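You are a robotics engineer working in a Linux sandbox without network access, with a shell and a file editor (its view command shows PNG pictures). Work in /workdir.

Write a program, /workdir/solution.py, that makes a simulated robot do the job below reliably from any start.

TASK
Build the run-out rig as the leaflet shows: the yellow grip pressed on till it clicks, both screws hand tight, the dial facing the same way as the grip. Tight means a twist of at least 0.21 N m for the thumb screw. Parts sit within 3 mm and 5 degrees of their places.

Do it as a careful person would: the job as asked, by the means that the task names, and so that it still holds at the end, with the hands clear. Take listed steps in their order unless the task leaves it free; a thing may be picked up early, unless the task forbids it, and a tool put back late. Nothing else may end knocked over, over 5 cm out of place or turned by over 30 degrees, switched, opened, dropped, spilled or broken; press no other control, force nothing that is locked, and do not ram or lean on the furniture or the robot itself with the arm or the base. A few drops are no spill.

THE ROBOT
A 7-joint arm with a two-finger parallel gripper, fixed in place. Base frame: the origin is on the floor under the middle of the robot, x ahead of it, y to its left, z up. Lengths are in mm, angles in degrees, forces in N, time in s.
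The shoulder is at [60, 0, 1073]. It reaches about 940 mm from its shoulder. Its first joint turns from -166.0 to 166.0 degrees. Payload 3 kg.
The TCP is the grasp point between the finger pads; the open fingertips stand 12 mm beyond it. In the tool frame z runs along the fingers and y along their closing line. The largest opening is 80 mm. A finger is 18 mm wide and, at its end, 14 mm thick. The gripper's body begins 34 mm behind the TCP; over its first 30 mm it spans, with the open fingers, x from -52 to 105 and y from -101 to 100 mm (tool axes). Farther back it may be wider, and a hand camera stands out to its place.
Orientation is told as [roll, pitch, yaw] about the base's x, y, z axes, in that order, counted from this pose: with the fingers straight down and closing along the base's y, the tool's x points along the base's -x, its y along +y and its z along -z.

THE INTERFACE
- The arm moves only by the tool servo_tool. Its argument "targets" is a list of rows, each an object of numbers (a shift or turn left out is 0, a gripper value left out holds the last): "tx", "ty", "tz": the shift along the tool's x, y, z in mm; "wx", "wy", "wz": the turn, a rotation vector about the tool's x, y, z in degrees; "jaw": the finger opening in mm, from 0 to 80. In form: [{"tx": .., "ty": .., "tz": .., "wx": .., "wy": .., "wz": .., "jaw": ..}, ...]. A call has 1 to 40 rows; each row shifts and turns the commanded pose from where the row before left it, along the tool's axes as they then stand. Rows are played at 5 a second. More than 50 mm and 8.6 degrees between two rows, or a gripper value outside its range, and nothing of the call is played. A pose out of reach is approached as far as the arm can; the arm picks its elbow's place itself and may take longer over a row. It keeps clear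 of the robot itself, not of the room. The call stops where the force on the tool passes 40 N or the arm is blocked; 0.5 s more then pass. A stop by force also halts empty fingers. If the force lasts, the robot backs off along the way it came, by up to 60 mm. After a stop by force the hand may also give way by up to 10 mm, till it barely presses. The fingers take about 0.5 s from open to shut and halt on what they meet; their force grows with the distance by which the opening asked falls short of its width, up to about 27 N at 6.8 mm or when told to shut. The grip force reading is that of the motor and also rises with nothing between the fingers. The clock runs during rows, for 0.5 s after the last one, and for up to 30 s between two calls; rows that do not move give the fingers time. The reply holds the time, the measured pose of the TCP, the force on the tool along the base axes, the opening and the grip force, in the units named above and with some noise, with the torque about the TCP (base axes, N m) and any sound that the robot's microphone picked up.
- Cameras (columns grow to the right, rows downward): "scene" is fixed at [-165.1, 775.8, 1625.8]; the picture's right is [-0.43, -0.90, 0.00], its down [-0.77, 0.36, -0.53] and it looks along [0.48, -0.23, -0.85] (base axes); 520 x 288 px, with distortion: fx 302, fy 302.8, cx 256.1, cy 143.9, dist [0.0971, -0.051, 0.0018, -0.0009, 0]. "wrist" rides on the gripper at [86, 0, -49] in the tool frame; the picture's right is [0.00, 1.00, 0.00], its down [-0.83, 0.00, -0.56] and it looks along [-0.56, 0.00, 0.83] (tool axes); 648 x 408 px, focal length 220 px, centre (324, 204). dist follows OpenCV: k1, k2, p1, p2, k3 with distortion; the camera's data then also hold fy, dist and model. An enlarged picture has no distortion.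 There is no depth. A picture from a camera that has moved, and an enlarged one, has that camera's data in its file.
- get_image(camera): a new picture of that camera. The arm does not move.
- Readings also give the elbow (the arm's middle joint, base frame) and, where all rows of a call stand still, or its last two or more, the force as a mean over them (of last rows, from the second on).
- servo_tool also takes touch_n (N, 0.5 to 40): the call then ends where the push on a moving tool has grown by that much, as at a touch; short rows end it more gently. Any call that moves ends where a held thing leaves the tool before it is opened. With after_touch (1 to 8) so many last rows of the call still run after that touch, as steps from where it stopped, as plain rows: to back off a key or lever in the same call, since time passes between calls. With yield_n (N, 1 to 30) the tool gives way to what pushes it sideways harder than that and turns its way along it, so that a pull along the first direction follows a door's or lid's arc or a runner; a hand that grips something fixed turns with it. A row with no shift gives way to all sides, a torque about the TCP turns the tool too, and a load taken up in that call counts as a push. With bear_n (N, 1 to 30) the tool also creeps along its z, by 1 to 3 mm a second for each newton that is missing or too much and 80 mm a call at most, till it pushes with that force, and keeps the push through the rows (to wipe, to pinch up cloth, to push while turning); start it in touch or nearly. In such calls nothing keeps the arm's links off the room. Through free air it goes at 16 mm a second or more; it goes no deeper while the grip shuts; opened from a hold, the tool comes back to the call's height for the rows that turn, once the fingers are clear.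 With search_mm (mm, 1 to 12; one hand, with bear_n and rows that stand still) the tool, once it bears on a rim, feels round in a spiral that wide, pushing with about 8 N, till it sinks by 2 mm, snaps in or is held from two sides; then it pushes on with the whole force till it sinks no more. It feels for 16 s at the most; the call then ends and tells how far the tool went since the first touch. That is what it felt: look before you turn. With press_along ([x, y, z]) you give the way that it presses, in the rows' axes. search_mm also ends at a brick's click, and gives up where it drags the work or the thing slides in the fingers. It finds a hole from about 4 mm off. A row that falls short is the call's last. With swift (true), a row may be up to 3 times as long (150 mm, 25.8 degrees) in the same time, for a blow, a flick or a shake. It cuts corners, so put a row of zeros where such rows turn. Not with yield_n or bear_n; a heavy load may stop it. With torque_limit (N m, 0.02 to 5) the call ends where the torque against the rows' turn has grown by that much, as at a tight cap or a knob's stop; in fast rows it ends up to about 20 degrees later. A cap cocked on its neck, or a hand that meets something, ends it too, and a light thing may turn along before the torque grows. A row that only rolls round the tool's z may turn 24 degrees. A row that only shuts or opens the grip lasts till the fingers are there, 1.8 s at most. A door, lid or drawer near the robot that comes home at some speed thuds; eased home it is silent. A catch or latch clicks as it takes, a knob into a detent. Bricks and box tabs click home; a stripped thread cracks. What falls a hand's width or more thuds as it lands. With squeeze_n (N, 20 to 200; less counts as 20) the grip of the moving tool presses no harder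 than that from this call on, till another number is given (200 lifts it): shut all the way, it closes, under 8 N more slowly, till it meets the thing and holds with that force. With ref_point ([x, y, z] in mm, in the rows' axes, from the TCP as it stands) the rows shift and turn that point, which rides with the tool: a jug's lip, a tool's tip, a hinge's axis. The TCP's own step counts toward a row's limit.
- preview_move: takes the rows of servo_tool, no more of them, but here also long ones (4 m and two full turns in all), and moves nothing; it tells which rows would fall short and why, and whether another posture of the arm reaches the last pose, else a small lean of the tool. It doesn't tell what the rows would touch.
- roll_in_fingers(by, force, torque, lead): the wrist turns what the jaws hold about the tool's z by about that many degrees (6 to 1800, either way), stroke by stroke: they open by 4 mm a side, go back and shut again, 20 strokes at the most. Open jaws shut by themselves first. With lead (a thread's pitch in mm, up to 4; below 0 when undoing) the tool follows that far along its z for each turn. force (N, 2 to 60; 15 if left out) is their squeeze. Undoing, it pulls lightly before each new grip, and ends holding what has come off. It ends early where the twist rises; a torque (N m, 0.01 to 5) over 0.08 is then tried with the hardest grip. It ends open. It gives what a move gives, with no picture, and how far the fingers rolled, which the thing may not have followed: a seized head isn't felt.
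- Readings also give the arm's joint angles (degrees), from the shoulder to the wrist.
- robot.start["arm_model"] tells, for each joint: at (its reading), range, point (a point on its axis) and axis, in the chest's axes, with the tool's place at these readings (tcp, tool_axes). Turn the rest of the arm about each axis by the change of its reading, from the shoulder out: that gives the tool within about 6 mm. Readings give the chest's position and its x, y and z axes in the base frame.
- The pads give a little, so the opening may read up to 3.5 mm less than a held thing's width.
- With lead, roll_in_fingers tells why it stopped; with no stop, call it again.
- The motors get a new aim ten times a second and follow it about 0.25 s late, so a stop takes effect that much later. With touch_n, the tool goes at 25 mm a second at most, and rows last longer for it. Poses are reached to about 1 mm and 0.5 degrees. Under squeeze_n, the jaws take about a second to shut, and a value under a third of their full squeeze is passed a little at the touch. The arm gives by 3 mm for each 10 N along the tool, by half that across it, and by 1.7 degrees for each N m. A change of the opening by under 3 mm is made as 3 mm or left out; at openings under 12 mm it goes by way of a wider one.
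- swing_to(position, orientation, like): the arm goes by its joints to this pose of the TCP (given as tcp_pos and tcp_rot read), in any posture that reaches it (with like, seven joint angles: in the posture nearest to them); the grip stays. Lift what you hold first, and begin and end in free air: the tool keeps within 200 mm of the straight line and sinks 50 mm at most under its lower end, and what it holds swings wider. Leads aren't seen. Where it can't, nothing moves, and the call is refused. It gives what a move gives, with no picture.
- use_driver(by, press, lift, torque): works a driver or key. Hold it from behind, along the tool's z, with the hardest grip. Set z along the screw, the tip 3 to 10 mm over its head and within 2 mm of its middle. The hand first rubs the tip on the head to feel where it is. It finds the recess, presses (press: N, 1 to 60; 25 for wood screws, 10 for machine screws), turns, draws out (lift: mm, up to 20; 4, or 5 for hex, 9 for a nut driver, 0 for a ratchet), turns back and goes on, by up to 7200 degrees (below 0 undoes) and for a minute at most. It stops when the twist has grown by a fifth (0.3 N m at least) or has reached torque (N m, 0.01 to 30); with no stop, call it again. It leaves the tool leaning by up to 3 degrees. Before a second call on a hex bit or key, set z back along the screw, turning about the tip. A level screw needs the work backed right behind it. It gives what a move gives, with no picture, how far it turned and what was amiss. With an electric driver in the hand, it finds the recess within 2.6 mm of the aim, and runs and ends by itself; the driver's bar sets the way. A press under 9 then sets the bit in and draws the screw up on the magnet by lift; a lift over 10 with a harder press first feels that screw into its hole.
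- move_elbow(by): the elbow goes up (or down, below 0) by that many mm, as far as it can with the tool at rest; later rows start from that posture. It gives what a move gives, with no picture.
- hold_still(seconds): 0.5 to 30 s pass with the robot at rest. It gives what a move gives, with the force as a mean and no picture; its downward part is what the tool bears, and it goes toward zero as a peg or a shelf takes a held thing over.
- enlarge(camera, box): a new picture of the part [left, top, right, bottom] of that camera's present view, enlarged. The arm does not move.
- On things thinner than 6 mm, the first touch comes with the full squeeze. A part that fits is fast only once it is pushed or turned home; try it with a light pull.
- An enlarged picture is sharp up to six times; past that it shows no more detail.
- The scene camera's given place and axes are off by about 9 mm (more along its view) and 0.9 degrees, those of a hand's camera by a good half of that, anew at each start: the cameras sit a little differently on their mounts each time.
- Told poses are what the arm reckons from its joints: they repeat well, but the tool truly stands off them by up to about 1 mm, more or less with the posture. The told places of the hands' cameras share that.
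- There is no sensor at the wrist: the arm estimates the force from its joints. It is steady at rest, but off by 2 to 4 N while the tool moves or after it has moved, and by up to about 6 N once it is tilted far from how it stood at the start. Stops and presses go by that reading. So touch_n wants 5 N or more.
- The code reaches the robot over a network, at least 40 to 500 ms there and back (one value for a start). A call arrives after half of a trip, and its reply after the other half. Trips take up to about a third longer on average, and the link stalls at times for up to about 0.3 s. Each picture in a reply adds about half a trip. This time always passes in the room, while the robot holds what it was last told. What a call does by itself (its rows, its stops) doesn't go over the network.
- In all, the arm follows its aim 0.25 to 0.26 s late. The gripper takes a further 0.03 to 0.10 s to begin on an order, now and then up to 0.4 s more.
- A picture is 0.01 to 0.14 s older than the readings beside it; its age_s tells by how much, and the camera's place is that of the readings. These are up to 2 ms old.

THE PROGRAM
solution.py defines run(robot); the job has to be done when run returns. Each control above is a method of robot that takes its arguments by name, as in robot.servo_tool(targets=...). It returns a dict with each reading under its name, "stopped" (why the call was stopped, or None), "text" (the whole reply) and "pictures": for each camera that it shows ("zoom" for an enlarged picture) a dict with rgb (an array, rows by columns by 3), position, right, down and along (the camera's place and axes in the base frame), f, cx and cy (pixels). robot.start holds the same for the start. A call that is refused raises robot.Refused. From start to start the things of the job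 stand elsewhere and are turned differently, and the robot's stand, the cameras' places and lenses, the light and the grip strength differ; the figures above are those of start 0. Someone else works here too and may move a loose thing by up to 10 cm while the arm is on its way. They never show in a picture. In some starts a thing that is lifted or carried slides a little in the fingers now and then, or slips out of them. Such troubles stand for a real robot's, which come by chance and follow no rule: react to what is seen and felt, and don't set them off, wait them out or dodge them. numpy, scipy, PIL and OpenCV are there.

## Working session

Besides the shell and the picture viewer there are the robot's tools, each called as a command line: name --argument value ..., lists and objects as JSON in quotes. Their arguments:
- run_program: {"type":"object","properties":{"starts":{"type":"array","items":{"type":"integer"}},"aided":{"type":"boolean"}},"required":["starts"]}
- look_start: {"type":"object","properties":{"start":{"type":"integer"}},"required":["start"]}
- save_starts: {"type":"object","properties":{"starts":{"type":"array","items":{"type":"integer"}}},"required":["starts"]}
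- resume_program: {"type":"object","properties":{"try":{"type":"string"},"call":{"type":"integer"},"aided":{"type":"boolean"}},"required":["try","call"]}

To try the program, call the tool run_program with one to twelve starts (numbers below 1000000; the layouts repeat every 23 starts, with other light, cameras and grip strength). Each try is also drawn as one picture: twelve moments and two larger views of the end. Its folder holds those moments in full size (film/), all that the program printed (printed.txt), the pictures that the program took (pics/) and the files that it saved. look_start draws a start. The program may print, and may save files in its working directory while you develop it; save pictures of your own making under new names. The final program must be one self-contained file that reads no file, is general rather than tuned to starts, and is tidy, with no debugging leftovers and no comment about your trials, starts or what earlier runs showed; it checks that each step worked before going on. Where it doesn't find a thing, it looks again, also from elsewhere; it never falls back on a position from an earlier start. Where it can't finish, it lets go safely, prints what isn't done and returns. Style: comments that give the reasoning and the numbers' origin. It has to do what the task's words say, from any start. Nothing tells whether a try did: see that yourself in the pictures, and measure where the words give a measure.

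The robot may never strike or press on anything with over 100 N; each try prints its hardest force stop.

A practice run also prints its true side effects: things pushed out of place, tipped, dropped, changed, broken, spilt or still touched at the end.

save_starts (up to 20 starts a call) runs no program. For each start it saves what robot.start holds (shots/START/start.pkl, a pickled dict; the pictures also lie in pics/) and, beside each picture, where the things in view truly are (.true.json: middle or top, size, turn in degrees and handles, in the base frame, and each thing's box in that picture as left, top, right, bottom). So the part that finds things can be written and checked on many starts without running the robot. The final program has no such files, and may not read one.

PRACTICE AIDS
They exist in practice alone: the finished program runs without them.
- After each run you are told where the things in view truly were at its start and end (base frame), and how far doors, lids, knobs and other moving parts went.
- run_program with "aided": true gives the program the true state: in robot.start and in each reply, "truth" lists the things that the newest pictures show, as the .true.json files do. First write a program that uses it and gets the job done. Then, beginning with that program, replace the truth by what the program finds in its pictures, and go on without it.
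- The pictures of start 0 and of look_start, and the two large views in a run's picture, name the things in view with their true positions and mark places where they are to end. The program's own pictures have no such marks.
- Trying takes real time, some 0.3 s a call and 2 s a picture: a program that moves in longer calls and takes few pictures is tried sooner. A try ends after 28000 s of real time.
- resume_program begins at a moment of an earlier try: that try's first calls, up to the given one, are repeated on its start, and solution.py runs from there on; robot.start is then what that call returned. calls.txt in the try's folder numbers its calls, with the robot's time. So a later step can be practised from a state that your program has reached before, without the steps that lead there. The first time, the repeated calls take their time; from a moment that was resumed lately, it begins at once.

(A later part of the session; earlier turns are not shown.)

```bash
cd /workdir; cat src/d_view.py src/e_scene.py
```

```text
# ---------------------------------------------------------------- pictures and model fitting

# Ranges of the three tones (brightness, green, red against blue), counted from the table's.
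COLOURS = {"table": ((-0.9, 0.5), (-0.07, 0.07), (-0.07, 0.07)),
           "slate": ((-0.8, 0.5), (-0.32, -0.14), (-0.2, -0.025)),
           "black": ((-2.0, -0.05), (-0.32, -0.14), (-0.025, 0.1)),
           "white": ((0.25, 2.0), (-0.32, -0.12), (0.03, 0.22)),
           "steel": ((-1.0, 2.0), (-0.32, -0.07), (-0.03, 0.14)),
           "red": ((-2.0, 1.0), (-1.5, -0.5), (0.5, 2.0)),
           "blue": ((-2.0, 1.0), (-0.6, 0.1), (-2.0, -0.35)),
           "yellow": ((-0.5, 1.0), (0.28, 1.0), (0.8, 2.2)),
           "brass": ((-1.6, 0.4), (-0.1, 0.36), (0.35, 1.35))}


class View:
    """One picture with its camera; blockers are (shape, pose) pairs that may hide things in it."""

    def __init__(self, picture, mount_fix=np.eye(4), blockers=()):
        self.rgb = np.asarray(picture["rgb"], np.uint8)
        axes = np.stack([picture["right"], picture["down"], picture["along"]], 1)
        self.told = frame(*Rotation.from_matrix(axes).as_matrix().T, picture["position"])
        self.pose = self.told @ mount_fix
        self.f = float(picture["f"])
        self.centre = np.array([picture["cx"], picture["cy"]], float) - 0.5
        self.size = np.array(self.rgb.shape[1::-1])
        self.blockers = list(blockers)
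        # Logarithms make contrast independent of the light; the two colour channels keep the
        # edges of steel that mirrors the table's brightness.
        r, g, b = cv2.split(np.log(cv2.GaussianBlur(self.rgb.astype(np.float32), (0, 0), 0.9) + 16))
        self.tones = cv2.merge([(r + g + b) / 3, 1.5 * (g - (r + b) / 2), r - b])
        self.maps = {}

    @property
    def eye(self):
        return self.pose[:3, 3]

    def project(self, points):
        p = carry(inv(self.pose), points)
        return self.centre + self.f * p[..., :2] / np.maximum(p[..., 2:], 1.0)

    def on_level(self, pixels, z):
        """Where the rays through these pixels meet the level plane at height z."""
        p = (np.asarray(pixels, float) - self.centre) / self.f
        ray = np.concatenate([p, np.ones_like(p[..., :1])], -1) @ self.pose[:3, :3].T
        return self.eye + ray * (z - self.eye[2]) / np.minimum(ray[..., 2:], -1e-3)

    def inside(self, pixels, margin=2):
        return ((pixels >= margin) & (pixels < self.size - 1 - margin)).all(-1)

    def unhidden(self, points, blockers=()):
        seen = self.inside(self.project(points))
        for shape, T in [*self.blockers, *blockers]:
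            back = inv(T)
            seen &= ~shape.hides(carry(back, points), carry(back, self.eye), 0.8)
        return seen

    def edges(self, shape, T, blockers=()):
        """The shape's visible edge points at pose T, their pixels and their normals in the picture."""
        points, tangents = shape.edges_from(carry(inv(T), self.eye))
        points, tangents = carry(T, points), tangents @ T[:3, :3].T
        pixels = self.project(points)
        along = self.project(points + 0.1 * tangents) - pixels
        scale = self.f / np.linalg.norm(points - self.eye, axis=1)
        keep = self.unhidden(points, blockers) & (np.linalg.norm(along, axis=1) > 0.025 * scale)
        return points[keep], pixels[keep], unit(along[keep]) @ [[0, 1], [-1, 0]]

    def sample(self, image, pixels, *layer):
        u, v = np.moveaxis(np.clip(pixels + 0.5, 0, self.size - 1).astype(int), -1, 0)
        return image[(*layer, v, u)]

    def coloured(self, colour, table, blur=1):
        """The share of pixels round each one that have a colour, judged against the table's tones."""
        if (colour, blur) not in self.maps:
            low, high = np.transpose(COLOURS[colour]) + table
            self.maps[colour, blur] = cv2.blur(cv2.inRange(self.tones, low, high), (blur, blur))
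        return self.maps[colour, blur]

    def directed(self, spread):
        """For eight directions, how clearly an edge of that normal passes within spread pixels."""
        if spread not in self.maps:
            du, dv = (cv2.Sobel(self.tones, cv2.CV_32F, i, 1 - i, scale=1 / 8) for i in (1, 0))
            uu, uv, vv = (cv2.transform(a, np.ones((1, 3))) for a in (du * du, du * dv, dv * dv))
            slope = np.sqrt(uu + vv) + 1e-6
            clear = np.clip((slope - 0.01) / 0.03, 0, 1)
            disc = cv2.getStructuringElement(cv2.MORPH_ELLIPSE, (2 * spread + 1,) * 2)
            layers = [((uu - vv) * np.cos(a) + 2 * uv * np.sin(a)) / slope ** 2 for a in np.arange(8) * np.pi / 4]
            self.maps[spread] = np.stack([cv2.dilate((255 * clear * np.clip(a, 0, 1) ** 2).astype(np.uint8), disc)
                                          for a in layers])
        return self.maps[spread]

    def steps(self, pixels, normals, reach):
        """Offset along each normal of the likeliest edge within reach pixels, and its contrast."""
        k = np.arange(-int(reach) - 3, int(reach) + 4)
        profile = 0
        for side in (-1.5, 0, 1.5):
            at = (pixels + side * normals @ [[0, 1], [-1, 0]])[:, None] + k[:, None] * normals[:, None]
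            profile = profile + cv2.remap(self.tones, at.astype(np.float32), None, cv2.INTER_LINEAR,
                                          borderMode=cv2.BORDER_REPLICATE) / 3
        slope = np.linalg.norm(profile[:, 2:] - profile[:, :-2], axis=2) / 2
        left, here, right, k = slope[:, :-2], slope[:, 1:-1], slope[:, 2:], k[2:-2]
        merit = np.where((here >= left) & (here > right), here / (here + 0.03), 0)
        best = (merit * np.exp(-(k / reach) ** 2)).argmax(1)
        i = np.arange(len(best)), best
        bend = np.minimum(left[i] - 2 * here[i] + right[i], -1e-6)
        return k[best] + np.clip((left[i] - right[i]) / (2 * bend), -1, 1), here[i] * (merit[i] > 0)


class Fit:
    """A fitted pose; support is the share of the visible model edges that the pictures show."""

    def __init__(self, pose, support, count, information):
        self.pose, self.support, self.count, self.information = pose, support, count, information


def fit(shape, T, views, doubt, reach=3.0, blockers=(), axes=np.eye(4), pivot=None, start=None):
    """Fits the shape's edges to the views, from up to reach mm off.

    doubt holds the standard deviations of T: three shifts along and three turns about the
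    given axes, at the pivot (the shape's middle if none is given).
    """
    pivot = carry(T, shape.middle) if pivot is None else pivot
    local = frame(*axes[:3, :3].T, pivot)
    d = np.zeros(6) if start is None else to_six(inv(local) @ start @ inv(T) @ local)
    prior = np.diag(1 / np.square(np.asarray(doubt, float)))
    now, information, hits, count = T, prior, 0, 0
    for span in np.geomspace(reach, min(reach, 0.4), 8):
        moved = local @ from_six(d)
        now = moved @ inv(local) @ T
        rows, gaps, weights, widths, hits, count = [], [], [], [], 0, 0
        for view in views:
            points, pixels, normals = view.edges(shape, now, blockers)
            if len(points) < 6:
                continue
            p = carry(inv(view.pose), points)
            scale = view.f / p[:, 2]                        # pixels per mm
            window = max(2.5, span * np.median(scale))
            offset, contrast = view.steps(pixels, normals, window)
            push = np.c_[normals, -(normals * p[:, :2]).sum(1) / p[:, 2]]
            push = push @ view.pose[:3, :3].T @ local[:3, :3]
            lever = (points - moved[:3, 3]) @ local[:3, :3]
            rows.append(np.c_[push, np.radians(np.cross(lever, push))])
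            gaps.append(offset / scale)
            # Neighbouring samples share their errors (bevels, highlights), so each one counts
            # as good to only 0.6 mm and a pixel.
            clear = np.clip((contrast - 0.006) / 0.012, 0, 1)
            weights.append(clear / (0.36 + 1 / scale ** 2))
            widths.append(window / scale)
            hits += (clear * (np.abs(offset) < np.maximum(1.5, 0.5 * scale))).sum()
            count += len(points)
        if not rows:
            break
        J, gap, weight, width = (np.concatenate(a) for a in (rows, gaps, weights, widths))
        step = np.zeros(6)
        for _ in range(4):
            w = weight / (1 + ((gap - J @ step) / (0.4 * width)) ** 2) ** 2
            information = J.T @ (J * w[:, None]) + prior
            step = np.linalg.solve(information, J.T @ (w * gap) - prior @ d)
        d = d + step
        now = local @ from_six(d) @ inv(local) @ T
    return Fit(now, hits / (count + 20), count, information)


def solve_mount(views, fits, shape):
    """The wrist camera's mounting error and the shape's pose, from its fits in single views.

    The thing stands flat on the table, and the mount is off by about 5 mm and 0.5 degrees.
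    """
    slack = np.diag(np.square([0.25] * 3 + [0.03] * 3))     # what the arm's own reckoning adds
    roots = [np.linalg.cholesky(np.linalg.inv(np.linalg.inv(f.information) + slack)).T for f in fits]
    first = fits[0].pose

    def unpack(x):
        at = first[:3, 3] + [x[6], x[7], 0]
        return from_six(x[:6]), shift(at[0], at[1], TABLE + x[8]) @ turn(Z, heading(first[:3, 0]) + x[9])

    def misfit(x):
        fix, T = unpack(x)
        out = [x[:3] / 5.0, x[3:6] / 0.6, [x[8] / 0.7]]
        for view, found, root in zip(views, fits, roots):
            seen = view.pose @ inv(view.told @ fix) @ T
            local = shift(*carry(found.pose, shape.middle))
            out.append(root @ to_six(inv(local) @ seen @ inv(found.pose) @ local))
        return np.concatenate(out)

    best = least_squares(misfit, np.zeros(10), loss="soft_l1", f_scale=2.0, diff_step=None)
    return (*unpack(best.x), np.abs(best.fun[7:]).reshape(-1, 6).max(1))


# ---------------------------------------------------------------- the things on the table

def nearest_views(views, point):
    """The three views that have a point nearest to their middle."""
    return sorted(views, key=lambda v: np.abs((v.project(point) - v.centre) / v.size).max())[:3]


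class Thing:
    """One part or fixture. pose is None while its place is unknown; seat is its pose on the
    base once it is fitted, and home where it stood before it was nudged."""

    def __init__(self, kind, pose=None):
        self.kind, self.pose, self.seat, self.home = kind, pose, None, None

    @property
    def middle(self):
        return carry(self.pose, self.kind.middle)

    def distance(self, point):
        return np.linalg.norm(carry(self.pose, self.kind.bulk) - point, axis=1).min()


class Relief:
    """The height of the tallest thing over each square millimetre of the table."""

    LOW, SIZE = (-500, -700), (2000, 1800)

    def __init__(self, things):
        self.height = np.full(self.SIZE, TABLE, np.float32)
        self.grown = {0: self.height}
        for thing in things:
            for normals, offsets, corners in thing.kind.solids:
                normals = normals @ thing.pose[:3, :3].T
                offsets = offsets + normals @ thing.pose[:3, 3] + 0.3     # half a cell, so that no rim is missed
                cells = self.cells(carry(thing.pose, corners))
                (i0, j0), (i1, j1) = np.min(cells, 1), np.max(cells, 1) + 1
                i, j = np.mgrid[i0:i1, j0:j1]
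                rise = np.where(np.abs(normals[:, 2]) < 1e-6, 1e-6, normals[:, 2])
                z = (offsets - (np.dstack([j, i]) + self.LOW) @ normals[:, :2].T) / rise
                top, bottom = z[..., rise > 0].min(-1), z[..., rise < 0].max(-1)
                patch = self.height[i0:i1, j0:j1]
                patch[:] = np.maximum(patch, np.where(top > bottom, top - 0.3, TABLE))

    def cells(self, points):
        j, i = ((points[..., k] + (0.5 - self.LOW[k])).astype(np.int32) for k in (0, 1))
        return np.clip(i, 0, self.SIZE[0] - 1), np.clip(j, 0, self.SIZE[1] - 1)

    def under(self, points, within=0):
        """The greatest height within so many mm sideways of each point."""
        if within not in self.grown:
            form = cv2.MORPH_ELLIPSE if within < 10 else cv2.MORPH_RECT
            self.grown[within] = cv2.dilate(self.height, cv2.getStructuringElement(form, (2 * within + 1,) * 2))
        return self.grown[within][self.cells(points)]

    def room(self, poses, skin, within):
        """For each pose, how high a body stays over all that is within so many mm of it sideways."""
        rooms = [np.zeros(0)]
        for k in range(0, len(poses), 200):
            points = carry_all(poses[k:k + 200], skin)
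            rooms.append((points[..., 2] - self.under(points, within)).min(1))
        return np.concatenate(rooms)


class Scene:
    """What is known of the table and the things on it."""

    def __init__(self):
        # Large things come first: they hide and carry the small ones.
        self.things = [Thing(kind) for kind in (LEAFLET, BASE, WHITE_BLOCK, BLACK_BLOCK, BRIDGE, DIAL, STOP, GRIP,
                                                BUSH, PILLAR, PILLAR, BAR, VEE, VEE, SCREW, SCREW)]
        self.base, self.tones, self.outline = self.all(BASE)[0], None, None

    def all(self, kind):
        return [t for t in self.things if t.kind is kind]

    def known(self, *left_out):
        return [t for t in self.things if t.pose is not None and t not in left_out]

    def blockers(self, *left_out):
        return [(t.kind, t.pose) for t in self.known(*left_out)]

    def loose(self, *left_out):
        """The known things that can be gripped and aren't yet part of the rig."""
        return [t for t in self.known(*left_out) if t.seat is None and t.kind.holds]

    def riders(self, thing):
        """The loose things that stand on or in this one."""
        relief = Relief([thing])
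        return [t for t in self.loose(thing) if relief.under(t.middle, 3) > TABLE + 1 and t.middle[2] > thing.middle[2] + 8]

    @contextmanager
    def supposing(self, poses):
        """Lets things stand at other poses for a while, or (with None) be gone."""
        real = {thing: thing.pose for thing in poses}
        try:
            for thing in poses:
                thing.pose = poses[thing]
            yield
        finally:
            for thing in poses:
                thing.pose = real[thing]

    def learn_table(self, views):
        """The table's tones, which follow the light and the camera's cast, and its outline."""
        tones = np.vstack([view.tones[::4, ::4].reshape(-1, 3) for view in views])
        self.tones = np.median(tones[np.abs(tones[:, 1] - np.percentile(tones[:, 1], 85)) < 0.06], 0)
        cells = np.dstack([*np.mgrid[-500:1300:5, -700:1300:5], np.full((360, 400), TABLE)])
        green = seen = 0
        for view in views:
            pixels = view.project(cells)
            inside = view.inside(pixels)
            green, seen = green + inside * view.sample(view.coloured("table", self.tones), pixels) / 255, seen + inside
        solid = cv2.morphologyEx((green > 0.7 * seen).astype(np.uint8), cv2.MORPH_OPEN, np.ones((5, 5)))
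        self.outline = cv2.convexHull(cells[solid > 0, :2].astype(np.float32))[:, 0]

    def inset(self, points):
        """How far points lie inside the table's outline."""
        inward = unit((np.roll(self.outline, -1, 0) - self.outline) @ [[0, 1], [-1, 0]])
        return (points[..., :2] @ inward.T - (self.outline * inward).sum(1)).min(-1)

    def guesses(self, thing, views, rest, relief, on_top):
        """Rough poses in one way of lying, with scores: a search over places and headings."""
        kind, blockers = thing.kind, self.blockers(thing)
        core = carry(rest, kind.core)
        rest = shift(-core[0], -core[1]) @ rest
        step = np.clip(kind.radius / 14, 3, 15)
        low, high = self.outline.min(0), self.outline.max(0)
        cells = np.mgrid[low[0]:high[0]:step, low[1]:high[1]:step].reshape(2, -1).T
        cells = np.c_[cells, relief.under(cells)]
        cells = cells[((cells[:, 2] > TABLE + 1) == on_top) & (cells[:, 2] < TABLE + 45)]
        spots = cells + core[2] * Z
        share = np.array([view.sample(view.coloured(kind.colour, self.tones, 11), view.project(spots))
                          * view.inside(view.project(spots), 8) for view in views]) / 255
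        keep = np.flatnonzero(share.max(0) > 0.4)
        keep = keep[self.inset(cells[keep]) > 12 - kind.radius / 3]
        seen = np.array([view.unhidden(spots[keep], blockers) for view in views]).reshape(len(views), -1)
        cells = cells[keep[(share[:, keep] * seen).sum(0) > 0.3 * np.maximum(seen.sum(0), 1)]]

        upright = abs(rest[2, 2]) > 0.99
        headings = [0] if upright and not kind.period else np.arange(0, kind.period if upright else 360, 12)
        tiles = np.unique(np.floor(cells[:, :2] / (30 * step)), axis=0, return_inverse=True)[1].ravel()
        out = []
        for tile in np.unique(tiles):
            places = cells[tiles == tile]
            middle = places.mean(0)
            near = nearest_views(views, middle)
            scores = np.array([[1, 0.5, 0.6] @ self.scores(kind, shift(*middle) @ turn(Z, yaw) @ rest,
                                                           places - middle, near[:2], step) for yaw in headings])
            for _ in range(2):
                k, i = np.unravel_index(scores.argmax(), scores.shape)
                out.append((scores[k, i], shift(*places[i]) @ turn(Z, headings[k]) @ rest, step))
                scores[:, np.linalg.norm(places - places[i], axis=1) < 6 * step] = 0
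        return [g for g in out if g[0] > 0]

    def narrow(self, kind, T, views, step):
        """A rough pose, improved on ever finer grids."""
        swing = 6.0
        while step > 2:
            step = min(step / 2, 6)
            offsets = step * np.mgrid[-8:9, -8:9, 0:1].reshape(3, -1).T
            poses = [about(carry(T, kind.middle), turn(Z, k * swing)) @ T for k in (0, -0.5, 0.5, -1, 1)]
            scores = np.array([[1, 0.1, 0.3] @ self.scores(kind, P, offsets, views, step) for P in poses])
            k, i = np.unravel_index((scores - 1e-3 * np.linalg.norm(offsets, axis=1)).argmax(), scores.shape)
            T, swing = shift(*offsets[i]) @ poses[k], swing / 2
        return T

    def scores(self, kind, T, offsets, views, step, blockers=()):
        """For the part at T, moved by each offset: the shares of its edges that show within
        about step mm, of its bulk that has its colour, and of its surroundings that are table."""
        corners = carry(T, kind.corners)
        ways = np.linspace(0, 2 * np.pi, 12, endpoint=False)
        ways = (3 + 1.5 * step) * np.c_[np.cos(ways), np.sin(ways)]
        rim = cv2.convexHull((corners[:, None, :2] + ways).reshape(-1, 2).astype(np.float32))[:, 0]
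        rim = np.vstack([rim, rim[:1]])
        run = np.r_[0, np.cumsum(np.linalg.norm(np.diff(rim, axis=0), axis=1))]
        marks = np.linspace(0, run[-1], 40, endpoint=False)
        halo = np.c_[np.interp(marks, run, rim[:, 0]), np.interp(marks, run, rim[:, 1]), np.full(40, TABLE)]
        bulk = carry(T, kind.bulk)
        sums, counts = np.outer([0, 0, 3.0], np.ones(len(offsets))), np.full((3, len(offsets)), 5.0)
        for view in views:
            scale = view.f / np.linalg.norm(T[:3, 3] - view.eye)
            points, _, normals = (a[::1 + len(a) // 80] for a in view.edges(kind, T, blockers))
            layer = np.round(np.arctan2(normals[:, 1], normals[:, 0]) * 8 / np.pi).astype(int) % 8
            tests = ((points, view.directed(int(np.ceil(0.6 * step * scale))), layer),
                     (bulk[view.unhidden(bulk, blockers)], view.coloured(kind.colour, self.tones)),
                     (halo[view.unhidden(halo, [(kind, T), *blockers])], view.coloured("table", self.tones)))
            for k, (cloud, image, *index) in enumerate(tests):
                pixels = view.project(cloud + offsets[:, None])
                inside = view.inside(pixels)
                sums[k] += (view.sample(image, pixels, *index) * inside).sum(1) / 255
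                counts[k] += inside.sum(1)
        return sums / counts

    def clashes(self, thing, T):
        """Whether the thing at T would stand inside another one."""
        points = carry(T, thing.kind.bulk)
        for kind, pose in self.blockers(thing):
            local = carry(inv(pose), points)
            if np.any([(local @ n.T < o - 1).all(1) for n, o, _ in kind.solids], 0).mean() > 0.25:
                return True
        return False

    def search(self, thing, views, thorough=False):
        """Poses that the thing may have, as (merit, fit), the likeliest first.

        A thorough search also tries its unusual ways of lying and the tops of flat things.
        """
        kind, blockers = thing.kind, self.blockers(thing)
        relief = Relief(t for t in self.known(thing) if t.kind in (LEAFLET, BASE, BRIDGE, *HOLDERS))
        cases = itertools.product(kind.rests, (False, True)) if thorough else [(kind.rests[0], False)]
        guesses = [g for rest, on_top in cases for g in self.guesses(thing, views, rest, relief, on_top)]
        guesses = [g for g in sorted(guesses, key=lambda g: -g[0]) if not self.clashes(thing, g[1])][:5]
        if kind in (BASE, *HOLDERS):    # only pins and holes tell their sides apart
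            guesses = [(score, T @ turn(Z, a), step) for score, T, step in guesses[:2]
                       for a in range(0, 360, 90 if kind is BASE else 180)]
        return self.rate(thing, [self.narrow(kind, T, nearest_views(views, T[:3, 3]), step)
                                 for _, T, step in guesses], views)

    def rate(self, thing, poses, views):
        """Fits the thing from each pose; gives (merit, fit) pairs, the best first."""
        kind, blockers, found = thing.kind, self.blockers(thing), []
        for T in poses:
            near = [v for v in views if v.inside(v.project(carry(T, kind.bulk))).mean() > 0.1]
            result = fit(kind, T, near, [5, 5, 1, 0.3, 0.3, 5], 2.5, blockers)
            _, colour, clear = self.scores(kind, result.pose, np.zeros((1, 3)), near, 2.5, blockers)[:, 0]
            found.append((result.support + 0.3 * colour + 0.3 * clear, result))
        return sorted(found, key=lambda f: -f[0])
```

```bash
cd /workdir; cat src/f_reach.py src/g_plan.py
```

```text
# ---------------------------------------------------------------- the arm's reach and room

TOOL_DOWN = frame(-X, Y, -Z)
CAMERA = shift(86, 0, -48.5) @ turn((-26.83, -26.81, 87.07), 1.0)     # in the tool frame, as drawn
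FRAME = np.array([648.0, 408.0])                                      # its picture's size

# The hand in the tool frame, as far as it was seen in pictures of it.
HAND = Shape("hand").block((-22, 22), (-102, 102), (-60, -34)).block((-31, 31), (-102, 102), (-110, -58))
HAND.block((-53, -28), (-18, 18), (-83, -46)).rod(45, -170, -110).block((-30, 30), (-89, 89), (-152, -110))
HAND.solid([(96, -49), (73, -62), (28, -88), (28, -102), (88, -86), (111, -70)], -14, 14, FACING_FRONT)
FINGER = Shape("finger").block((-9, 9), (0, 14.5), (-35, 12)).block((-11, 11), (12, 26), (-35, -20))
HAND_SKIN, FINGER_SKIN = HAND.skin(12), FINGER.skin(4)


def finger_poses(tool, width):
    return [tool @ turn(Z, a) @ shift(y=width / 2) for a in (0, 180)]


def finger_room(relief, poses, widths, within):
    rooms = []
    for side in (1, -1):
        finger = poses.copy()
        finger[:, :3, 3] += side * np.reshape(widths, (-1, 1)) / 2 * poses[:, :3, 1]
        rooms.append(relief.room(finger, FINGER_SKIN * (1, side, 1), within))
    return np.minimum(*rooms)


def dot(a, b):
    return (a * b).sum(-1, keepdims=True)


class Linkage:
    """The arm's geometry, taken from the robot's own model of it."""

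    def __init__(self, start):
        model = start["arm_model"]
        point, axis = np.array(model["point"]), np.array(model["axis"])
        self.shoulder = point[1] + start["chest position"]
        self.limits = np.array(model["range"], float)
        self.upper = (point[3] - point[1]) @ axis[2]
        self.fore = (point[5] - point[3]) @ axis[4]
        self.crank = np.linalg.norm(point[3] - point[1] - self.upper * axis[2])     # the elbow's offset
        self.tool = (model["tcp"] - point[5]) @ axis[6]
        self.side = np.linalg.norm(model["tcp"] - point[5] - self.tool * axis[6])   # the wrist's offset

    def forward(self, q):
        """Tool poses for rows of joint angles, and the middles of balls that cover the arm."""
        frames = [np.eye(3)]
        for k, axis in enumerate("zyzyzyz"):
            frames.append(frames[-1] @ Rotation.from_euler(axis, q[:, k:k + 1], degrees=True).as_matrix())
        upper, fore, hand = frames[3], frames[4], frames[6]
        elbow = self.shoulder + upper @ (self.crank, 0, self.upper)
        wrist = elbow + fore @ (-self.crank, 0, self.fore)
        poses = np.tile(np.eye(4), (len(q), 1, 1))
        poses[:, :3, :3], poses[:, :3, 3] = frames[7], wrist + hand @ (-self.side, 0, self.tool)
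        balls = [wrist + hand @ p for p in [(0, 0, 0), (0, 65, 0), (0, -65, 0), (-self.side, 0, 0)]]
        balls += [wrist + s * (elbow - wrist) + side * hand[..., 1] for s in (0.3, 0.6, 1) for side in (-40, 40)]
        return poses, np.stack(balls, 1)

    def inverse(self, poses):
        """The easiest elbow-up posture for each tool pose, and its strain (inf: out of reach).

        With the last joint's angle given, the others follow in closed form; it is tried in steps.
        """
        q7 = np.arange(self.limits[6, 0] + 16, self.limits[6, 1] - 15, 5.0)[:, None]
        x, y, z, tcp = np.moveaxis(poses[:, None, :3], -1, 0)
        c, s = np.cos(np.radians(q7)), np.sin(np.radians(q7))
        axis6 = x * s + y * c
        span = tcp - self.tool * z + self.side * (x * c - y * s) - self.shoulder
        far, way = np.linalg.norm(span, axis=-1, keepdims=True), unit(span)
        a, b = np.hypot(self.upper, self.crank), np.hypot(self.fore, self.crank)
        bend = np.arccos(np.clip((far ** 2 - a * a - b * b) / (2 * a * b), -1, 1))
        q4 = bend + np.arctan2(self.crank, self.upper) + np.arctan2(self.crank, self.fore)
        dip = np.arcsin(a * np.sin(bend) / far) + np.arctan2(self.crank, self.fore)
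        across = axis6 - dot(axis6, way) * way
        sway = -dot(axis6, way) / np.tan(dip) / (np.linalg.norm(across, axis=-1, keepdims=True) + 1e-9)
        lower = unit(np.cross(way, across))
        sag = sway * unit(across) - np.sign(lower[..., 2:]) * np.sqrt(np.clip(1 - sway ** 2, 0, 1)) * lower
        axis5, axis4 = way * np.cos(dip) + sag * np.sin(dip), np.cross(way, sag)
        axis3 = axis5 * np.cos(q4) - np.cross(axis4, axis5) * np.sin(q4)
        lean = np.where(dot(axis3, np.cross(axis4, Z)) < 0, -1, 1)
        ahead = unit(lean * axis3 * (1, 1, 0))

        def turned(first, second, axis):
            return np.arctan2(dot(np.cross(first, second), axis), dot(first, second))

        q = np.degrees(np.concatenate([np.arctan2(ahead[..., 1:2], ahead[..., :1]),
                                       lean * np.arccos(np.clip(axis3[..., 2:], -1, 1)),
                                       turned(np.cross(Z, ahead), axis4, axis3), q4, turned(axis4, axis6, axis5),
                                       turned(axis5, z, axis6), np.radians(q7) + 0 * q4], -1))
        room = np.minimum(q - self.limits[:, 0], self.limits[:, 1] - q)
        bend = np.degrees(bend[..., 0])
        # Strain grows with a swung-out elbow, a twisted wrist, a joint near its end and an arm
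        # near its full stretch.
        strain = (5 * axis4[..., 2] ** 2 + (q[..., 2] / 120) ** 2 + (q[..., 4] / 130) ** 2
                  + 2 * np.square(np.clip(1 - room / 25, 0, 1)).sum(-1) + 3 * np.clip(1 - bend / 40, 0, 1) ** 2)
        strain[(np.abs(sway[..., 0]) > 1) | (room.min(-1) < 6) | (bend < 11) | (np.abs(axis4[..., 2]) > 0.7)] = np.inf
        best = np.arange(len(poses)), strain.argmin(1)
        return q[best], strain[best]

    def arm_room(self, relief, q):
        balls = self.forward(q)[1]
        return (balls[..., 2] - np.maximum(relief.under(balls, 45) + 65, relief.under(balls, 70) + 40)).min(1)

    def cost(self, relief, poses, widths):
        """What it costs to come straight down to each pose with the fingers open round widths.

        Gives the costs (inf: impossible) and the widest gap beside each finger that keeps room.
        """
        costs, gaps = np.full(len(poses), np.inf), np.zeros(len(poses))
        todo = np.flatnonzero((poses[:, 2, 2] < -0.3) & (np.abs(poses[:, 2, 1]) < 0.3))
        todo = todo[carry_all(poses[todo], np.vstack([HAND.corners, FINGER.corners]))[..., 2].min(1) > TABLE]
        todo = todo[finger_room(relief, poses[todo], widths[todo] + 5, 1) > 0.8]
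        todo = todo[relief.room(poses[todo], HAND_SKIN, 6) > 4]
        poses, widths = poses[todo], widths[todo]
        q, strain = self.inverse(poses)
        arm_room = self.arm_room(relief, q) if len(q) else strain
        strain = np.where(arm_room < 10, np.inf, strain + self.inverse(shift(z=70) @ poses)[1])
        tight = 1.0 * (relief.room(poses, HAND_SKIN, 14) < 9) + 1.0 * (arm_room < 40)
        gap, pinch = np.full(len(todo), 2.5), np.full(len(todo), 2.5)
        for side, within, price in ((3.5, 2, 1.2), (5, 3, 0.4), (9, 4, 0)):
            clear = finger_room(relief, poses, widths + 2 * side, within) > 0.8
            gap[clear], pinch[clear] = side, price
        # Upright fingers that close on a level line grip and press most truly.
        posture = 2.5 * (1 + poses[:, 2, 2]) + 8 * np.abs(poses[:, 2, 1])
        costs[todo], gaps[todo] = 0.5 * strain + tight + pinch + posture, gap
        return costs, gaps


# ---------------------------------------------------------------- choosing grasps

class Transfer:
    """One carry: the tool's pose in the part, the part's width there, its goal, and the opening to let go with."""

    def __init__(self, grasp, width, goal, release, final, cost):
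        self.grasp, self.width, self.goal, self.release = grasp, width, goal, min(80.0, release)
        self.final, self.cost = final, cost


class Planner:
    """Finds the next carry of a part, by way of a free spot on the table if one grasp can't do."""

    REGRASP = 3.0       # what setting a part down and taking it anew costs, on the scale of Linkage.cost

    def __init__(self, linkage, scene):
        self.linkage, self.scene = linkage, scene

    def relief(self, thing, pose):
        return Relief([*self.scene.known(thing), Thing(thing.kind, pose)])

    def options(self, thing, poses, run_up=None):
        """For each grasp: the least cost over these equivalent poses, that pose, and the finger gap."""
        grasps, widths, _ = thing.kind.grasps
        relief, widths = self.relief(thing, poses[0]), np.tile(widths, len(poses))
        tools = (poses[:, None] @ grasps).reshape(-1, 4, 4)
        costs, gaps = self.linkage.cost(relief, tools, widths)
        if run_up is not None:
            ok = np.isfinite(costs)
            costs[ok] = np.maximum(costs[ok], self.linkage.cost(relief, shift(*run_up) @ tools[ok], widths[ok])[0])
        best = costs.reshape(len(poses), -1).argmin(0)
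        pick = best * len(grasps) + np.arange(len(grasps))
        return costs[pick], poses[best], gaps[pick]

    def seatings(self, thing, seats, run_up):
        """The options at the part's seats, without the grasps that can't fit it."""
        kind = thing.kind
        grasps, _, penalties = kind.grasps
        each = [self.options(thing, kind.twins(seat), run_up) for seat, _ in seats]
        costs = np.array([cost + extra for (cost, _, _), (_, extra) in zip(each, seats)])
        best = costs.argmin(0), np.arange(len(grasps))
        cost = np.where(penalties < SPARE, costs[best], np.inf)
        way_in = np.array([seats[0][0]] + ([] if run_up is None else [shift(*run_up) @ seats[0][0]]))
        if Relief(self.scene.loose(thing)).room(way_in, kind.skin(4), 3).min() < 3:
            cost += np.inf
        if kind in (SCREW, DIAL):
            # The camera has to see the long tip past the head, yet not square from the side,
            # whence it can't tell how far off the tip is.
            sight = np.degrees(np.arccos(unit((grasps @ CAMERA)[:, :3, 3])[:, 2]))
            cost += np.where(sight < 25, np.inf, np.clip(sight - 60, 0, None) / 15)
        return cost, np.array([e[1] for e in each])[best], np.array([e[2] for e in each])[best]

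    def free_spot(self, thing):
        """A place on the table that is easy to reach and far from everything else."""
        relief = Relief(self.scene.known(thing))
        free = cv2.distanceTransform((relief.height < TABLE + 1).astype(np.uint8), cv2.DIST_L2, 5)
        low, high = self.scene.outline.min(0), self.scene.outline.max(0)
        spots = np.mgrid[low[0]:high[0]:10, low[1]:high[1]:10, TABLE:TABLE + 1].reshape(3, -1).T
        room = np.minimum(np.minimum(free[relief.cells(spots)], self.scene.inset(spots) + 10), 140)
        far = np.linalg.norm((spots - self.linkage.shoulder)[:, :2], axis=1)
        away = np.linalg.norm(spots - self.scene.base.middle, axis=1)
        return spots[(room - 0.3 * np.clip(np.abs(far - 570) - 70, 0, None) - 0.06 * away).argmax()]

    def stages(self, thing):
        """The ways to lay the part on a free spot, each as its equivalent poses."""
        kind, spot = thing.kind, self.free_spot(thing)
        places = [shift(*spot) @ turn(Z, heading(spot - self.linkage.shoulder))]
        if kind in (GRIP, BUSH):    # these are so low that the hand can turn them only on a raised place
            places += [self.scene.all(block)[0].pose @ shift(x, 0, height)
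                       for block, x, height in ((BLACK_BLOCK, -42, 42), (BLACK_BLOCK, 28, 42), (WHITE_BLOCK, -49, 30))]
        for place, rest in itertools.product(places, kind.rests):
            upright = abs(rest[2, 2]) > 0.99
            for yaw in [0] if upright and not kind.period else range(0, kind.period if upright else 360, 90):
                yield kind.twins(place @ turn(Z, yaw) @ rest, 45 if upright else 180)

    def transfer(self, thing, seats, run_up=None):
        """The first carry of the cheapest way to one of the seats, given as (pose, extra cost).

        With no seats, it is a carry to a free spot.
        """
        grasps, widths, penalties = thing.kind.grasps

        def link(a, b):
            return (a[0] + b[0] + penalties).min()

        start, goal = self.options(thing, thing.kind.twins(thing.pose)), None
        if np.isinf(start[0].min()):
            return None
        if seats:
            goal = self.seatings(thing, seats, run_up)
            ends, togo = [goal], [0.0]
            if link(start, goal) > start[0].min() + goal[0].min() + self.REGRASP + 0.5:
                stages = [self.options(thing, poses) for poses in self.stages(thing)]
                once = [self.REGRASP + link(stage, goal) for stage in stages]
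                twice = [self.REGRASP + min(link(a, b) + c for b, c in zip(stages, once)) for a in stages]
                ends, togo = ends + stages, togo + list(np.minimum(once, twice))
        else:
            ends = [self.options(thing, poses) for poses in self.stages(thing)]
            togo = [0.0] * len(ends)
        totals = [link(start, end) + rest for end, rest in zip(ends, togo)]
        if np.isinf(min(totals)):
            return None
        end = ends[np.argmin(totals)]
        k = (start[0] + end[0] + penalties).argmin()
        twin = inv(thing.pose) @ start[1][k]
        return Transfer(twin @ grasps[k], widths[k], end[1][k] @ inv(twin), widths[k] + 2 * end[2][k], end is goal,
                        min(totals))

    def hindrance(self, part, seats, run_up):
        """The carry that gets out of the way what keeps a part from being fitted, as (thing, transfer)."""
        scene, spots = self.scene, (part.middle, seats[0][0][:3, 3])

        def is_free():
            return self.transfer(part, seats, run_up) is not None

        neighbours = sorted(scene.loose(part), key=lambda t: min(map(t.distance, spots)))[:6]
        for k, other in enumerate(neighbours):
            gone = dict.fromkeys(t for t in neighbours[:k] if t.kind not in HOLDERS and t.kind is not BAR)
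            with scene.supposing({**gone, other: None}):
                if not is_free():
                    continue
            spot = min(spots, key=other.distance)
            for thing in [other] + [t for t in scene.loose() if t.kind in HOLDERS and other in scene.riders(t)]:
                plan = self.nudge(thing, other, spot, gone, is_free) if thing.kind in HOLDERS else self.transfer(thing, [])
                if plan:
                    return thing, plan
        return None

    def nudge(self, block, offender, spot, gone, is_free):
        """A drag of a holder block that takes the offender (itself or a rider) far enough from a spot.

        A block has to end within 50 mm and 30 degrees of where it stood.
        """
        scene, (grasps, widths, penalties) = self.scene, block.kind.grasps
        train, block.home = [block, *scene.riders(block)], block.pose if block.home is None else block.home
        relief, skin = Relief(scene.known(*train)), block.kind.skin(6) + Z
        goals = [about(carry(block.home, block.kind.middle), shift(*carry(turn(Z, way), 40 * X)) @ turn(Z, yaw)) @ block.home
                 for way in range(0, 360, 30) for yaw in (0, -10, 10, -22, 22)]
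        goals = [G for G in goals if relief.room(np.array([between(block.pose, G, s) for s in (0.5, 1)]), skin, 3).min() > 0]
        points = carry(inv(block.pose) @ offender.pose, offender.kind.bulk)
        goals.sort(key=lambda G: -np.linalg.norm(carry(G, points) - spot, axis=1).min())
        start = self.options(block, block.pose[None])
        for goal in goals[:10]:
            with scene.supposing({t: goal @ inv(block.pose) @ t.pose for t in train}):
                end = self.options(block, goal[None])
                costs = start[0] + end[0] + penalties
                with scene.supposing(gone):
                    if np.isfinite(costs.min()) and is_free():
                        k = costs.argmin()
                        return Transfer(grasps[k], widths[k], goal, widths[k] + 2 * end[2][k], False, costs[k])
        return None

    def resting_place(self, thing, held, width):
        """A pose on a free spot in which to lay a part down just as it is held; None if there is none."""
        spot, best = self.free_spot(thing), (np.inf, None)
        relief = Relief(self.scene.known(thing))
        for rest in thing.kind.rests:
            poses = np.array([shift(*spot) @ turn(Z, yaw) @ T for yaw in range(0, 360, 20)
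                              for T in thing.kind.twins(rest, 10)])
            costs = self.linkage.cost(relief, shift(z=3) @ poses @ inv(held), np.full(len(poses), width))[0]
            best = min(best, (costs.min(), poses[costs.argmin()]), key=lambda b: b[0])
        return best[1]

    def twist(self, thing, grasps, width, swing):
        """The best of the grasps from which the hand can swing over a range of angles about the part's z axis."""
        turns = np.array([thing.pose @ turn(Z, a) for a in np.linspace(*swing, 1 + int(np.ceil(np.ptp(swing) / 12)))])
        poses = (turns @ np.array(grasps)[:, None]).reshape(-1, 4, 4)
        costs = self.linkage.cost(Relief(self.scene.known(thing)), poses, np.full(len(poses), width))[0]
        costs = costs.reshape(len(grasps), -1).max(1)
        q7 = self.linkage.inverse(poses)[0][:, 6].reshape(len(grasps), -1)
        costs[(np.abs(np.diff(q7)) > 90).any(1)] = np.inf       # it would pass the last joint's end
        return grasps[costs.argmin()] if np.isfinite(costs.min()) else None
```

```bash
cd /workdir; cat src/h_arm.py src/i_find.py
```

```text
# ---------------------------------------------------------------- moving and looking

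class Setback(Exception):
    """A step went wrong in a way that a fresh look and another attempt may mend."""


class Load:
    """A thing in the fingers: its pose in the tool frame and the opening that it was gripped at."""

    def __init__(self, thing, pose, width):
        self.thing, self.kind, self.pose, self.width = thing, thing.kind, pose, width


class Arm:
    """The robot's controls in terms of poses."""

    def __init__(self, robot):
        self.robot, self.linkage = robot, Linkage(robot.start)
        self.mount_fix, self.load = np.eye(4), None
        self.read(robot.start)

    def read(self, reply, aims=()):
        """Takes in a reply; gives the reason if the call was stopped.

        Rows count from the commanded pose, which the tool lags behind. It is the one of aims
        that is nearest to the tool, unless the tool has left them all.
        """
        self.reply, self.width = reply, reply["width"]
        self.joints, self.force = np.array(reply["joint angles"], float), np.array(reply["force"], float)
        self.pose = shift(*reply["tcp_pos"])
        self.pose[:3, :3] = Rotation.from_euler("xyz", reply["tcp_rot"], degrees=True).as_matrix() @ TOOL_DOWN[:3, :3]
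        self.aim = min(aims, key=lambda T: np.linalg.norm((T - self.pose)[:3, 3]), default=self.pose)
        if not near(self.aim, self.pose, 5 + 0.7 * np.linalg.norm(self.force), 2.5):
            self.aim = self.pose
        if self.load and self.width < 2:
            name, self.load = self.load.kind.name, None
            raise Setback(f"the {name} has slipped out of the fingers")
        return reply["stopped"]

    def move(self, *poses, step=45.0, rest=0, **options):
        """Goes straight from pose to pose at step mm a row; gives the reason if it was stopped."""
        path = [self.aim]
        for pose in poses:
            first, d = path[-1], to_six(inv(path[-1]) @ pose)
            n = int(max(np.linalg.norm(d[:3]) / step, np.linalg.norm(d[3:]) / min(8, 1 + step / 3))) + 1
            path += [between(first, pose, (k + 1) / n) for k in range(n)]
        path += [path[-1]] * rest
        for k in range(0, len(path) - 1, 40):
            legs = list(zip(path[k:k + 40], path[k + 1:k + 41]))
            rows = [dict(zip(("tx", "ty", "tz", "wx", "wy", "wz"), to_six(inv(a) @ b).tolist())) for a, b in legs]
            reply = self.robot.servo_tool(targets=rows, **options)
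            if reply["stopped"]:
                return self.read(reply, [between(a, b, s) for a, b in legs for s in np.linspace(0, 1, 16)])
            self.read(reply, [legs[-1][1]])
        return None

    def home_in(self, goal, way, marks, tip=(0, 0, 0)):
        """Nears the goal along a direction, halting at each of the marks (mm short of it).

        The joints stick, so the tool lags by up to 2 mm. That changes little along a straight
        line, and is steered out at a tip in the tool frame. Gives the pose to aim for from here on.
        """
        aim = goal
        for mark in marks:
            if self.move(shift(*-mark * way) @ aim, step=8, touch_n=10):
                raise Setback("the hand has met something")
            aim = shift(*0.6 * (carry(goal, tip) - mark * way - carry(self.pose, tip))) @ aim
        return aim

    def rise(self, height, step=12):
        return self.move(shift(z=height) @ self.aim, step=step)

    def jaws(self, width):
        self.read(self.robot.servo_tool(targets=[{"jaw": float(np.clip(width, 0, 80))}]), [self.aim])

    def polar(self, T, q7):
        """A pose as reach, bearing, height, lean (two numbers) and spin, unwound as the last joint is."""
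        out = T[:3, 3] - self.linkage.shoulder
        local = turn(Z, -heading(out)) @ T
        lean = swing_onto(-Z, local[:3, 2])
        spin = heading((inv(lean @ TOOL_DOWN) @ local)[:3, 0])
        return np.r_[np.hypot(*out[:2]), heading(out), T[2, 3], rotvec(lean)[:2], q7 + (spin - q7 + 180) % 360 - 180]

    def unpolar(self, p):
        return (shift(*self.linkage.shoulder[:2]) @ turn(Z, p[1]) @ shift(p[0], 0, p[2]) @ turn((p[3], p[4], 0), 1.0)
                @ TOOL_DOWN @ turn(Z, p[5]))

    def route(self, goal, q7, relief):
        """A way to the goal: straight up, round the shoulder high enough over everything, straight down."""
        first, last = self.polar(self.aim, self.joints[6]), self.polar(goal, q7)
        span = np.abs(last - first) * (1, np.radians(max(first[0], last[0])), 1, 5.5, 5.5, 5.5)
        s = np.linspace(0, 1, int(np.linalg.norm(span) / 40) + 3)[:, None]
        skin = [HAND_SKIN, *(carry(T, FINGER_SKIN) for T in finger_poses(np.eye(4), self.width))]
        skin = np.vstack(skin + ([carry(self.load.pose, self.load.kind.skin(6))] if self.load else []))
        routes = []
        for inward in (0, 70, 140, 220, 300):
            track = first + s * (last - first)
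            track[:, 0] -= np.minimum(inward * np.sin(np.pi * s[:, 0]) ** 0.7, np.maximum(track[:, 0] - 330, 0))
            poses = np.array([self.unpolar(p) for p in track])
            # The rows cut corners and a load may hang askew, hence 25 mm all round.
            need = np.maximum(25 - relief.room(poses, skin, 25), 0)
            need = np.maximum(need, 30 - self.linkage.arm_room(relief, self.linkage.inverse(poses)[0]))
            need = np.max([need, np.r_[need[1:], 0], np.r_[0, need[:-1]]], 0)
            need[[0, -1]] = np.minimum(need[[0, -1]], 150)
            poses[:, 2, 3] += np.minimum(np.maximum.accumulate(need), np.maximum.accumulate(need[::-1])[::-1])
            beyond = np.isinf(self.linkage.inverse(poses)[1]).sum()
            routes.append((300 * beyond + need.max() + 0.5 * inward, poses))
            if not beyond and need.max() < 60:
                break
        return min(routes, key=lambda r: r[0])[1]

    def travel(self, goal, relief):
        """Goes through free air to a pose, in the posture that was planned for it."""
        (q,), _ = self.linkage.inverse(goal[None])
        for attempt in range(2):
            stopped = self.move(*self.route(goal, q[6], relief), goal)
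            if stopped and (self.load or attempt):
                raise Setback(f"stopped on the way ({stopped})")
            if near(goal, self.pose, 5, 2):
                return
            if not stopped:
                break
        angles = Rotation.from_matrix((goal @ TOOL_DOWN)[:3, :3]).as_euler("xyz", degrees=True)
        try:
            self.read(self.robot.swing_to(position=goal[:3, 3].tolist(), orientation=angles.tolist(), like=q.tolist()),
                      [goal])
        except self.robot.Refused as refusal:
            raise Setback(f"out of reach ({refusal})")

    def picture(self, box):
        """An enlarged picture of a part of the wrist camera's view."""
        picture = self.robot.enlarge(camera="wrist", box=[int(round(b)) for b in box])["pictures"]["zoom"]
        view = View(picture, self.mount_fix, [(FINGER, T) for T in finger_poses(self.pose, self.width)])
        view.told[:3, 3] = self.pose[:3, 3] + view.told[:3, :3] @ -inv(CAMERA)[:3, 3]
        view.pose, view.tool = view.told @ self.mount_fix, self.pose
        return view

    def close_up(self, points, margin=12.0):
        """The most enlarged picture that holds these points, with a margin in mm."""
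        p = carry(inv(self.pose @ CAMERA @ self.mount_fix), points)
        depth = np.maximum(p[:, 2:], 30)
        low, high = (((p[:, :2] + side * margin) / depth * 220 + FRAME / 2) for side in (-1, 1))
        low, high = np.clip(low.min(0), 0, FRAME), np.clip(high.max(0), 0, FRAME)
        half = FRAME / 2 * np.clip(((high - low) / FRAME).max(), 1 / 5, 1)
        middle = np.clip((low + high) / 2, half, FRAME - half)
        return self.picture([*(middle - half), *(middle + half)])


# ---------------------------------------------------------------- keeping track of the things

class Lookout:
    """Finds the things with the wrist camera and keeps the scene up to date."""

    def __init__(self, arm, scene):
        self.arm, self.scene = arm, scene
        self.views = []

    def relief(self, *left_out):
        return Relief(self.scene.known(*left_out))

    def sweep(self, bearings, pitch, reach):
        """Pictures of the table from 430 mm above it, where the hand passes over all that stands on it."""
        camera = self.arm.robot.start["pictures"]["scene"]
        work = camera["position"] + camera["along"] * (TABLE - camera["position"][2]) / camera["along"][2]
        shoulder, views = self.arm.linkage.shoulder, []
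        for bearing in heading(work - shoulder) + np.array(bearings):
            eye = shift(*shoulder[:2]) @ turn(Z, bearing) @ shift(reach, 0, TABLE + 430)
            self.arm.travel(eye @ turn(Y, pitch) @ TOOL_DOWN @ shift(*-CAMERA[:3, 3]), self.relief())
            views.append(self.arm.picture([110, 0, 538, 270]))      # the part that the fingers leave free
        return views

    def survey(self, wide=False):
        """Pictures of the work area, which is where the fixed camera looks."""
        if wide:
            return self.sweep((70, 25, -25, -70), 18, 340) + self.sweep((-70, -35, -10, 10, 35, 70), 4, 640)
        return self.sweep((38, 0, -38), 16, 380) + self.sweep((-42, -21, 0, 21, 42), 8, 610)

    def vantage(self, points, distance, earlier=(), left_out=()):
        """Goes to a pose from which the points are seen well, and otherwise than in earlier views."""
        middle, relief = points.mean(0), self.relief()
        poses = np.array([shift(*middle) @ turn(Z, yaw) @ turn(Y, pitch) @ TOOL_DOWN @ CAMERA @ shift(z=-far) @ inv(CAMERA)
                          for yaw in range(0, 360, 15) for pitch in (-20, 0, 20) for far in distance * np.array([1, 1.3, 1.7, 2.3])])
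        eyes = (poses @ CAMERA)[:, :3, 3]
        q, strain = self.arm.linkage.inverse(poses)
        room = np.min([relief.room(poses, HAND_SKIN, 25), self.arm.linkage.arm_room(relief, q),
                       finger_room(relief, poses, self.arm.width, 25)], 0)
        rays = eyes[:, None, None] + np.linspace(0, 0.8, 30)[:, None, None] * (points[::1 + len(points) // 12] - eyes[:, None, None])
        hidden = (rays[..., 2] < self.relief(*left_out).under(rays)).any(1).mean(1)
        cost = (np.where(room > 20, 0.5 * strain, np.inf) + 6 * hidden + 2 * np.linalg.norm(eyes - middle, axis=1) / distance
                + np.abs(q[:, 6] - self.arm.joints[6]) / 150 + 6 * (1 + poses[:, 2, 2]))
        for view in earlier:
            cost += 6 * np.clip(unit(eyes - middle) @ unit(view.eye - middle) - 0.7, 0, 1) / 0.3
        if np.isinf(cost.min()):
            raise Setback("no place to look from")
        self.arm.travel(poses[cost.argmin()], relief)

    def calibrate(self):
        """Finds how the wrist camera sits on its mount, from pictures of the base plate from all round."""
        base, views, fits = self.scene.base, [], []
        for attempt in range(8):
            self.vantage(carry(base.pose, BASE.bulk), 210, views, [base])
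            view = self.arm.close_up(carry(base.pose, BASE.corners), 25)
            found = self.scene.search(base, [view])
            if found:
                result = fit(BASE, found[0][1].pose, [view], [5, 5, 8, 0.6, 0.6, 2], 4)
                views, fits = ([*views, view], [*fits, result]) if result.support > 0.6 else (views, fits)
            if len(views) == 5:
                break
        if len(views) < 3:
            raise Setback("the base plate is not seen clearly")
        for _ in range(2):
            self.arm.mount_fix, base.pose, _ = solve_mount(views, fits, BASE)
            for view in views + self.views:
                view.pose = view.told @ self.arm.mount_fix
            fits = [fit(BASE, base.pose, [view], [3, 3, 3, 0.6, 0.6, 1], 1.5) for view in views]

    def place(self, thing, views):
        """Searches the views for the thing and notes its pose if it is there."""
        scene, block = self.scene, self.scene.all(WHITE_BLOCK)[0]
        thing.pose, found = None, []
        if thing.kind is BAR and block.pose is not None:
            found = [(merit + 0.2, f) for merit, f in scene.rate(thing, [block.pose @ shift(BAR_HOLE, 0, 4)], views)]
        for thorough in (False, True):
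            if not found or found[0][0] < 1.1:
                found = sorted(found + scene.search(thing, views, thorough), key=lambda f: -f[0])
        if found and found[0][0] > 0.95 and found[0][1].support > 0.45:
            thing.pose = found[0][1].pose
        return thing.pose is not None

    def take_stock(self):
        """Finds the table and the large things, calibrates the camera on the base, then finds the parts."""
        for wide in (False, True):
            self.views = self.views * wide + self.survey(wide)
            self.scene.learn_table(self.views)
            if all([self.place(thing, self.views) for thing in self.scene.things[:4]]):
                break
        if self.scene.base.pose is None:
            raise Setback("the base plate is not found")
        self.calibrate()
        self.scene.learn_table(self.views)
        for thing in self.scene.things:
            if thing is not self.scene.base:
                self.place(thing, self.views)

    def refresh(self, wide):
        """Looks over the table anew: keeps what still lies where it was, and searches for the rest."""
        scene, base = self.scene, self.scene.base
        views = self.survey() + (self.survey(True) if wide else [])
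        seated = [t for t in scene.things if t.seat is not None]
        for thing in scene.known(*seated):
            (merit, found), = scene.rate(thing, [thing.pose], views)
            if merit < 1.0 or not near(found.pose, thing.pose, 3, 4):
                for lost in [thing] + seated * (thing is base):
                    lost.pose = None
        for thing in scene.things:
            if thing.pose is None and thing.seat is None:
                self.place(thing, views)
            if thing is base and base.pose is not None:
                for part in seated:
                    part.pose = base.pose @ part.seat

    def confirm(self, thing):
        """Refits a thing and its neighbours in a close-up, from here or else from elsewhere."""
        scene, views = self.scene, []
        for attempt in range(3):
            if attempt:
                self.vantage(carry(thing.pose, thing.kind.bulk), 170, views, [thing])
            view = self.arm.close_up(carry(thing.pose, thing.kind.corners), 40)
            merit, found = scene.rate(thing, [thing.pose, scene.narrow(thing.kind, thing.pose, [view], 5)], [view])[0]
            views.append(view)
            if merit > 0.9 and found.support > 0.55:
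                thing.pose = found.pose
                break
        else:
            thing.pose = None
            raise Setback(f"the {thing.kind.name} is no longer where it was")
        for other in scene.known(thing, scene.base):
            if other.seat is None:
                (merit, found), = scene.rate(other, [other.pose], [view])
                if merit > 1 and found.count > 60:
                    other.pose = found.pose

    def measure(self, kind, starts, doubt, blockers, **options):
        """Fits a thing in a close-up, from the expected pose and from any further starts.

        Gives the best fit, the share of the thing's bulk that has its colour, and the view.
        """
        view = self.arm.close_up(carry_all(np.array(starts), kind.corners).reshape(-1, 3))
        fits = [fit(kind, T, [view], doubt, 3, blockers, **options) for T in starts]
        best = max(fits, key=lambda f: f.support + 0.04 * (f is fits[0]))
        return best, self.scene.scores(kind, best.pose, np.zeros((1, 3)), [view], 2.5, blockers)[1, 0], view
```

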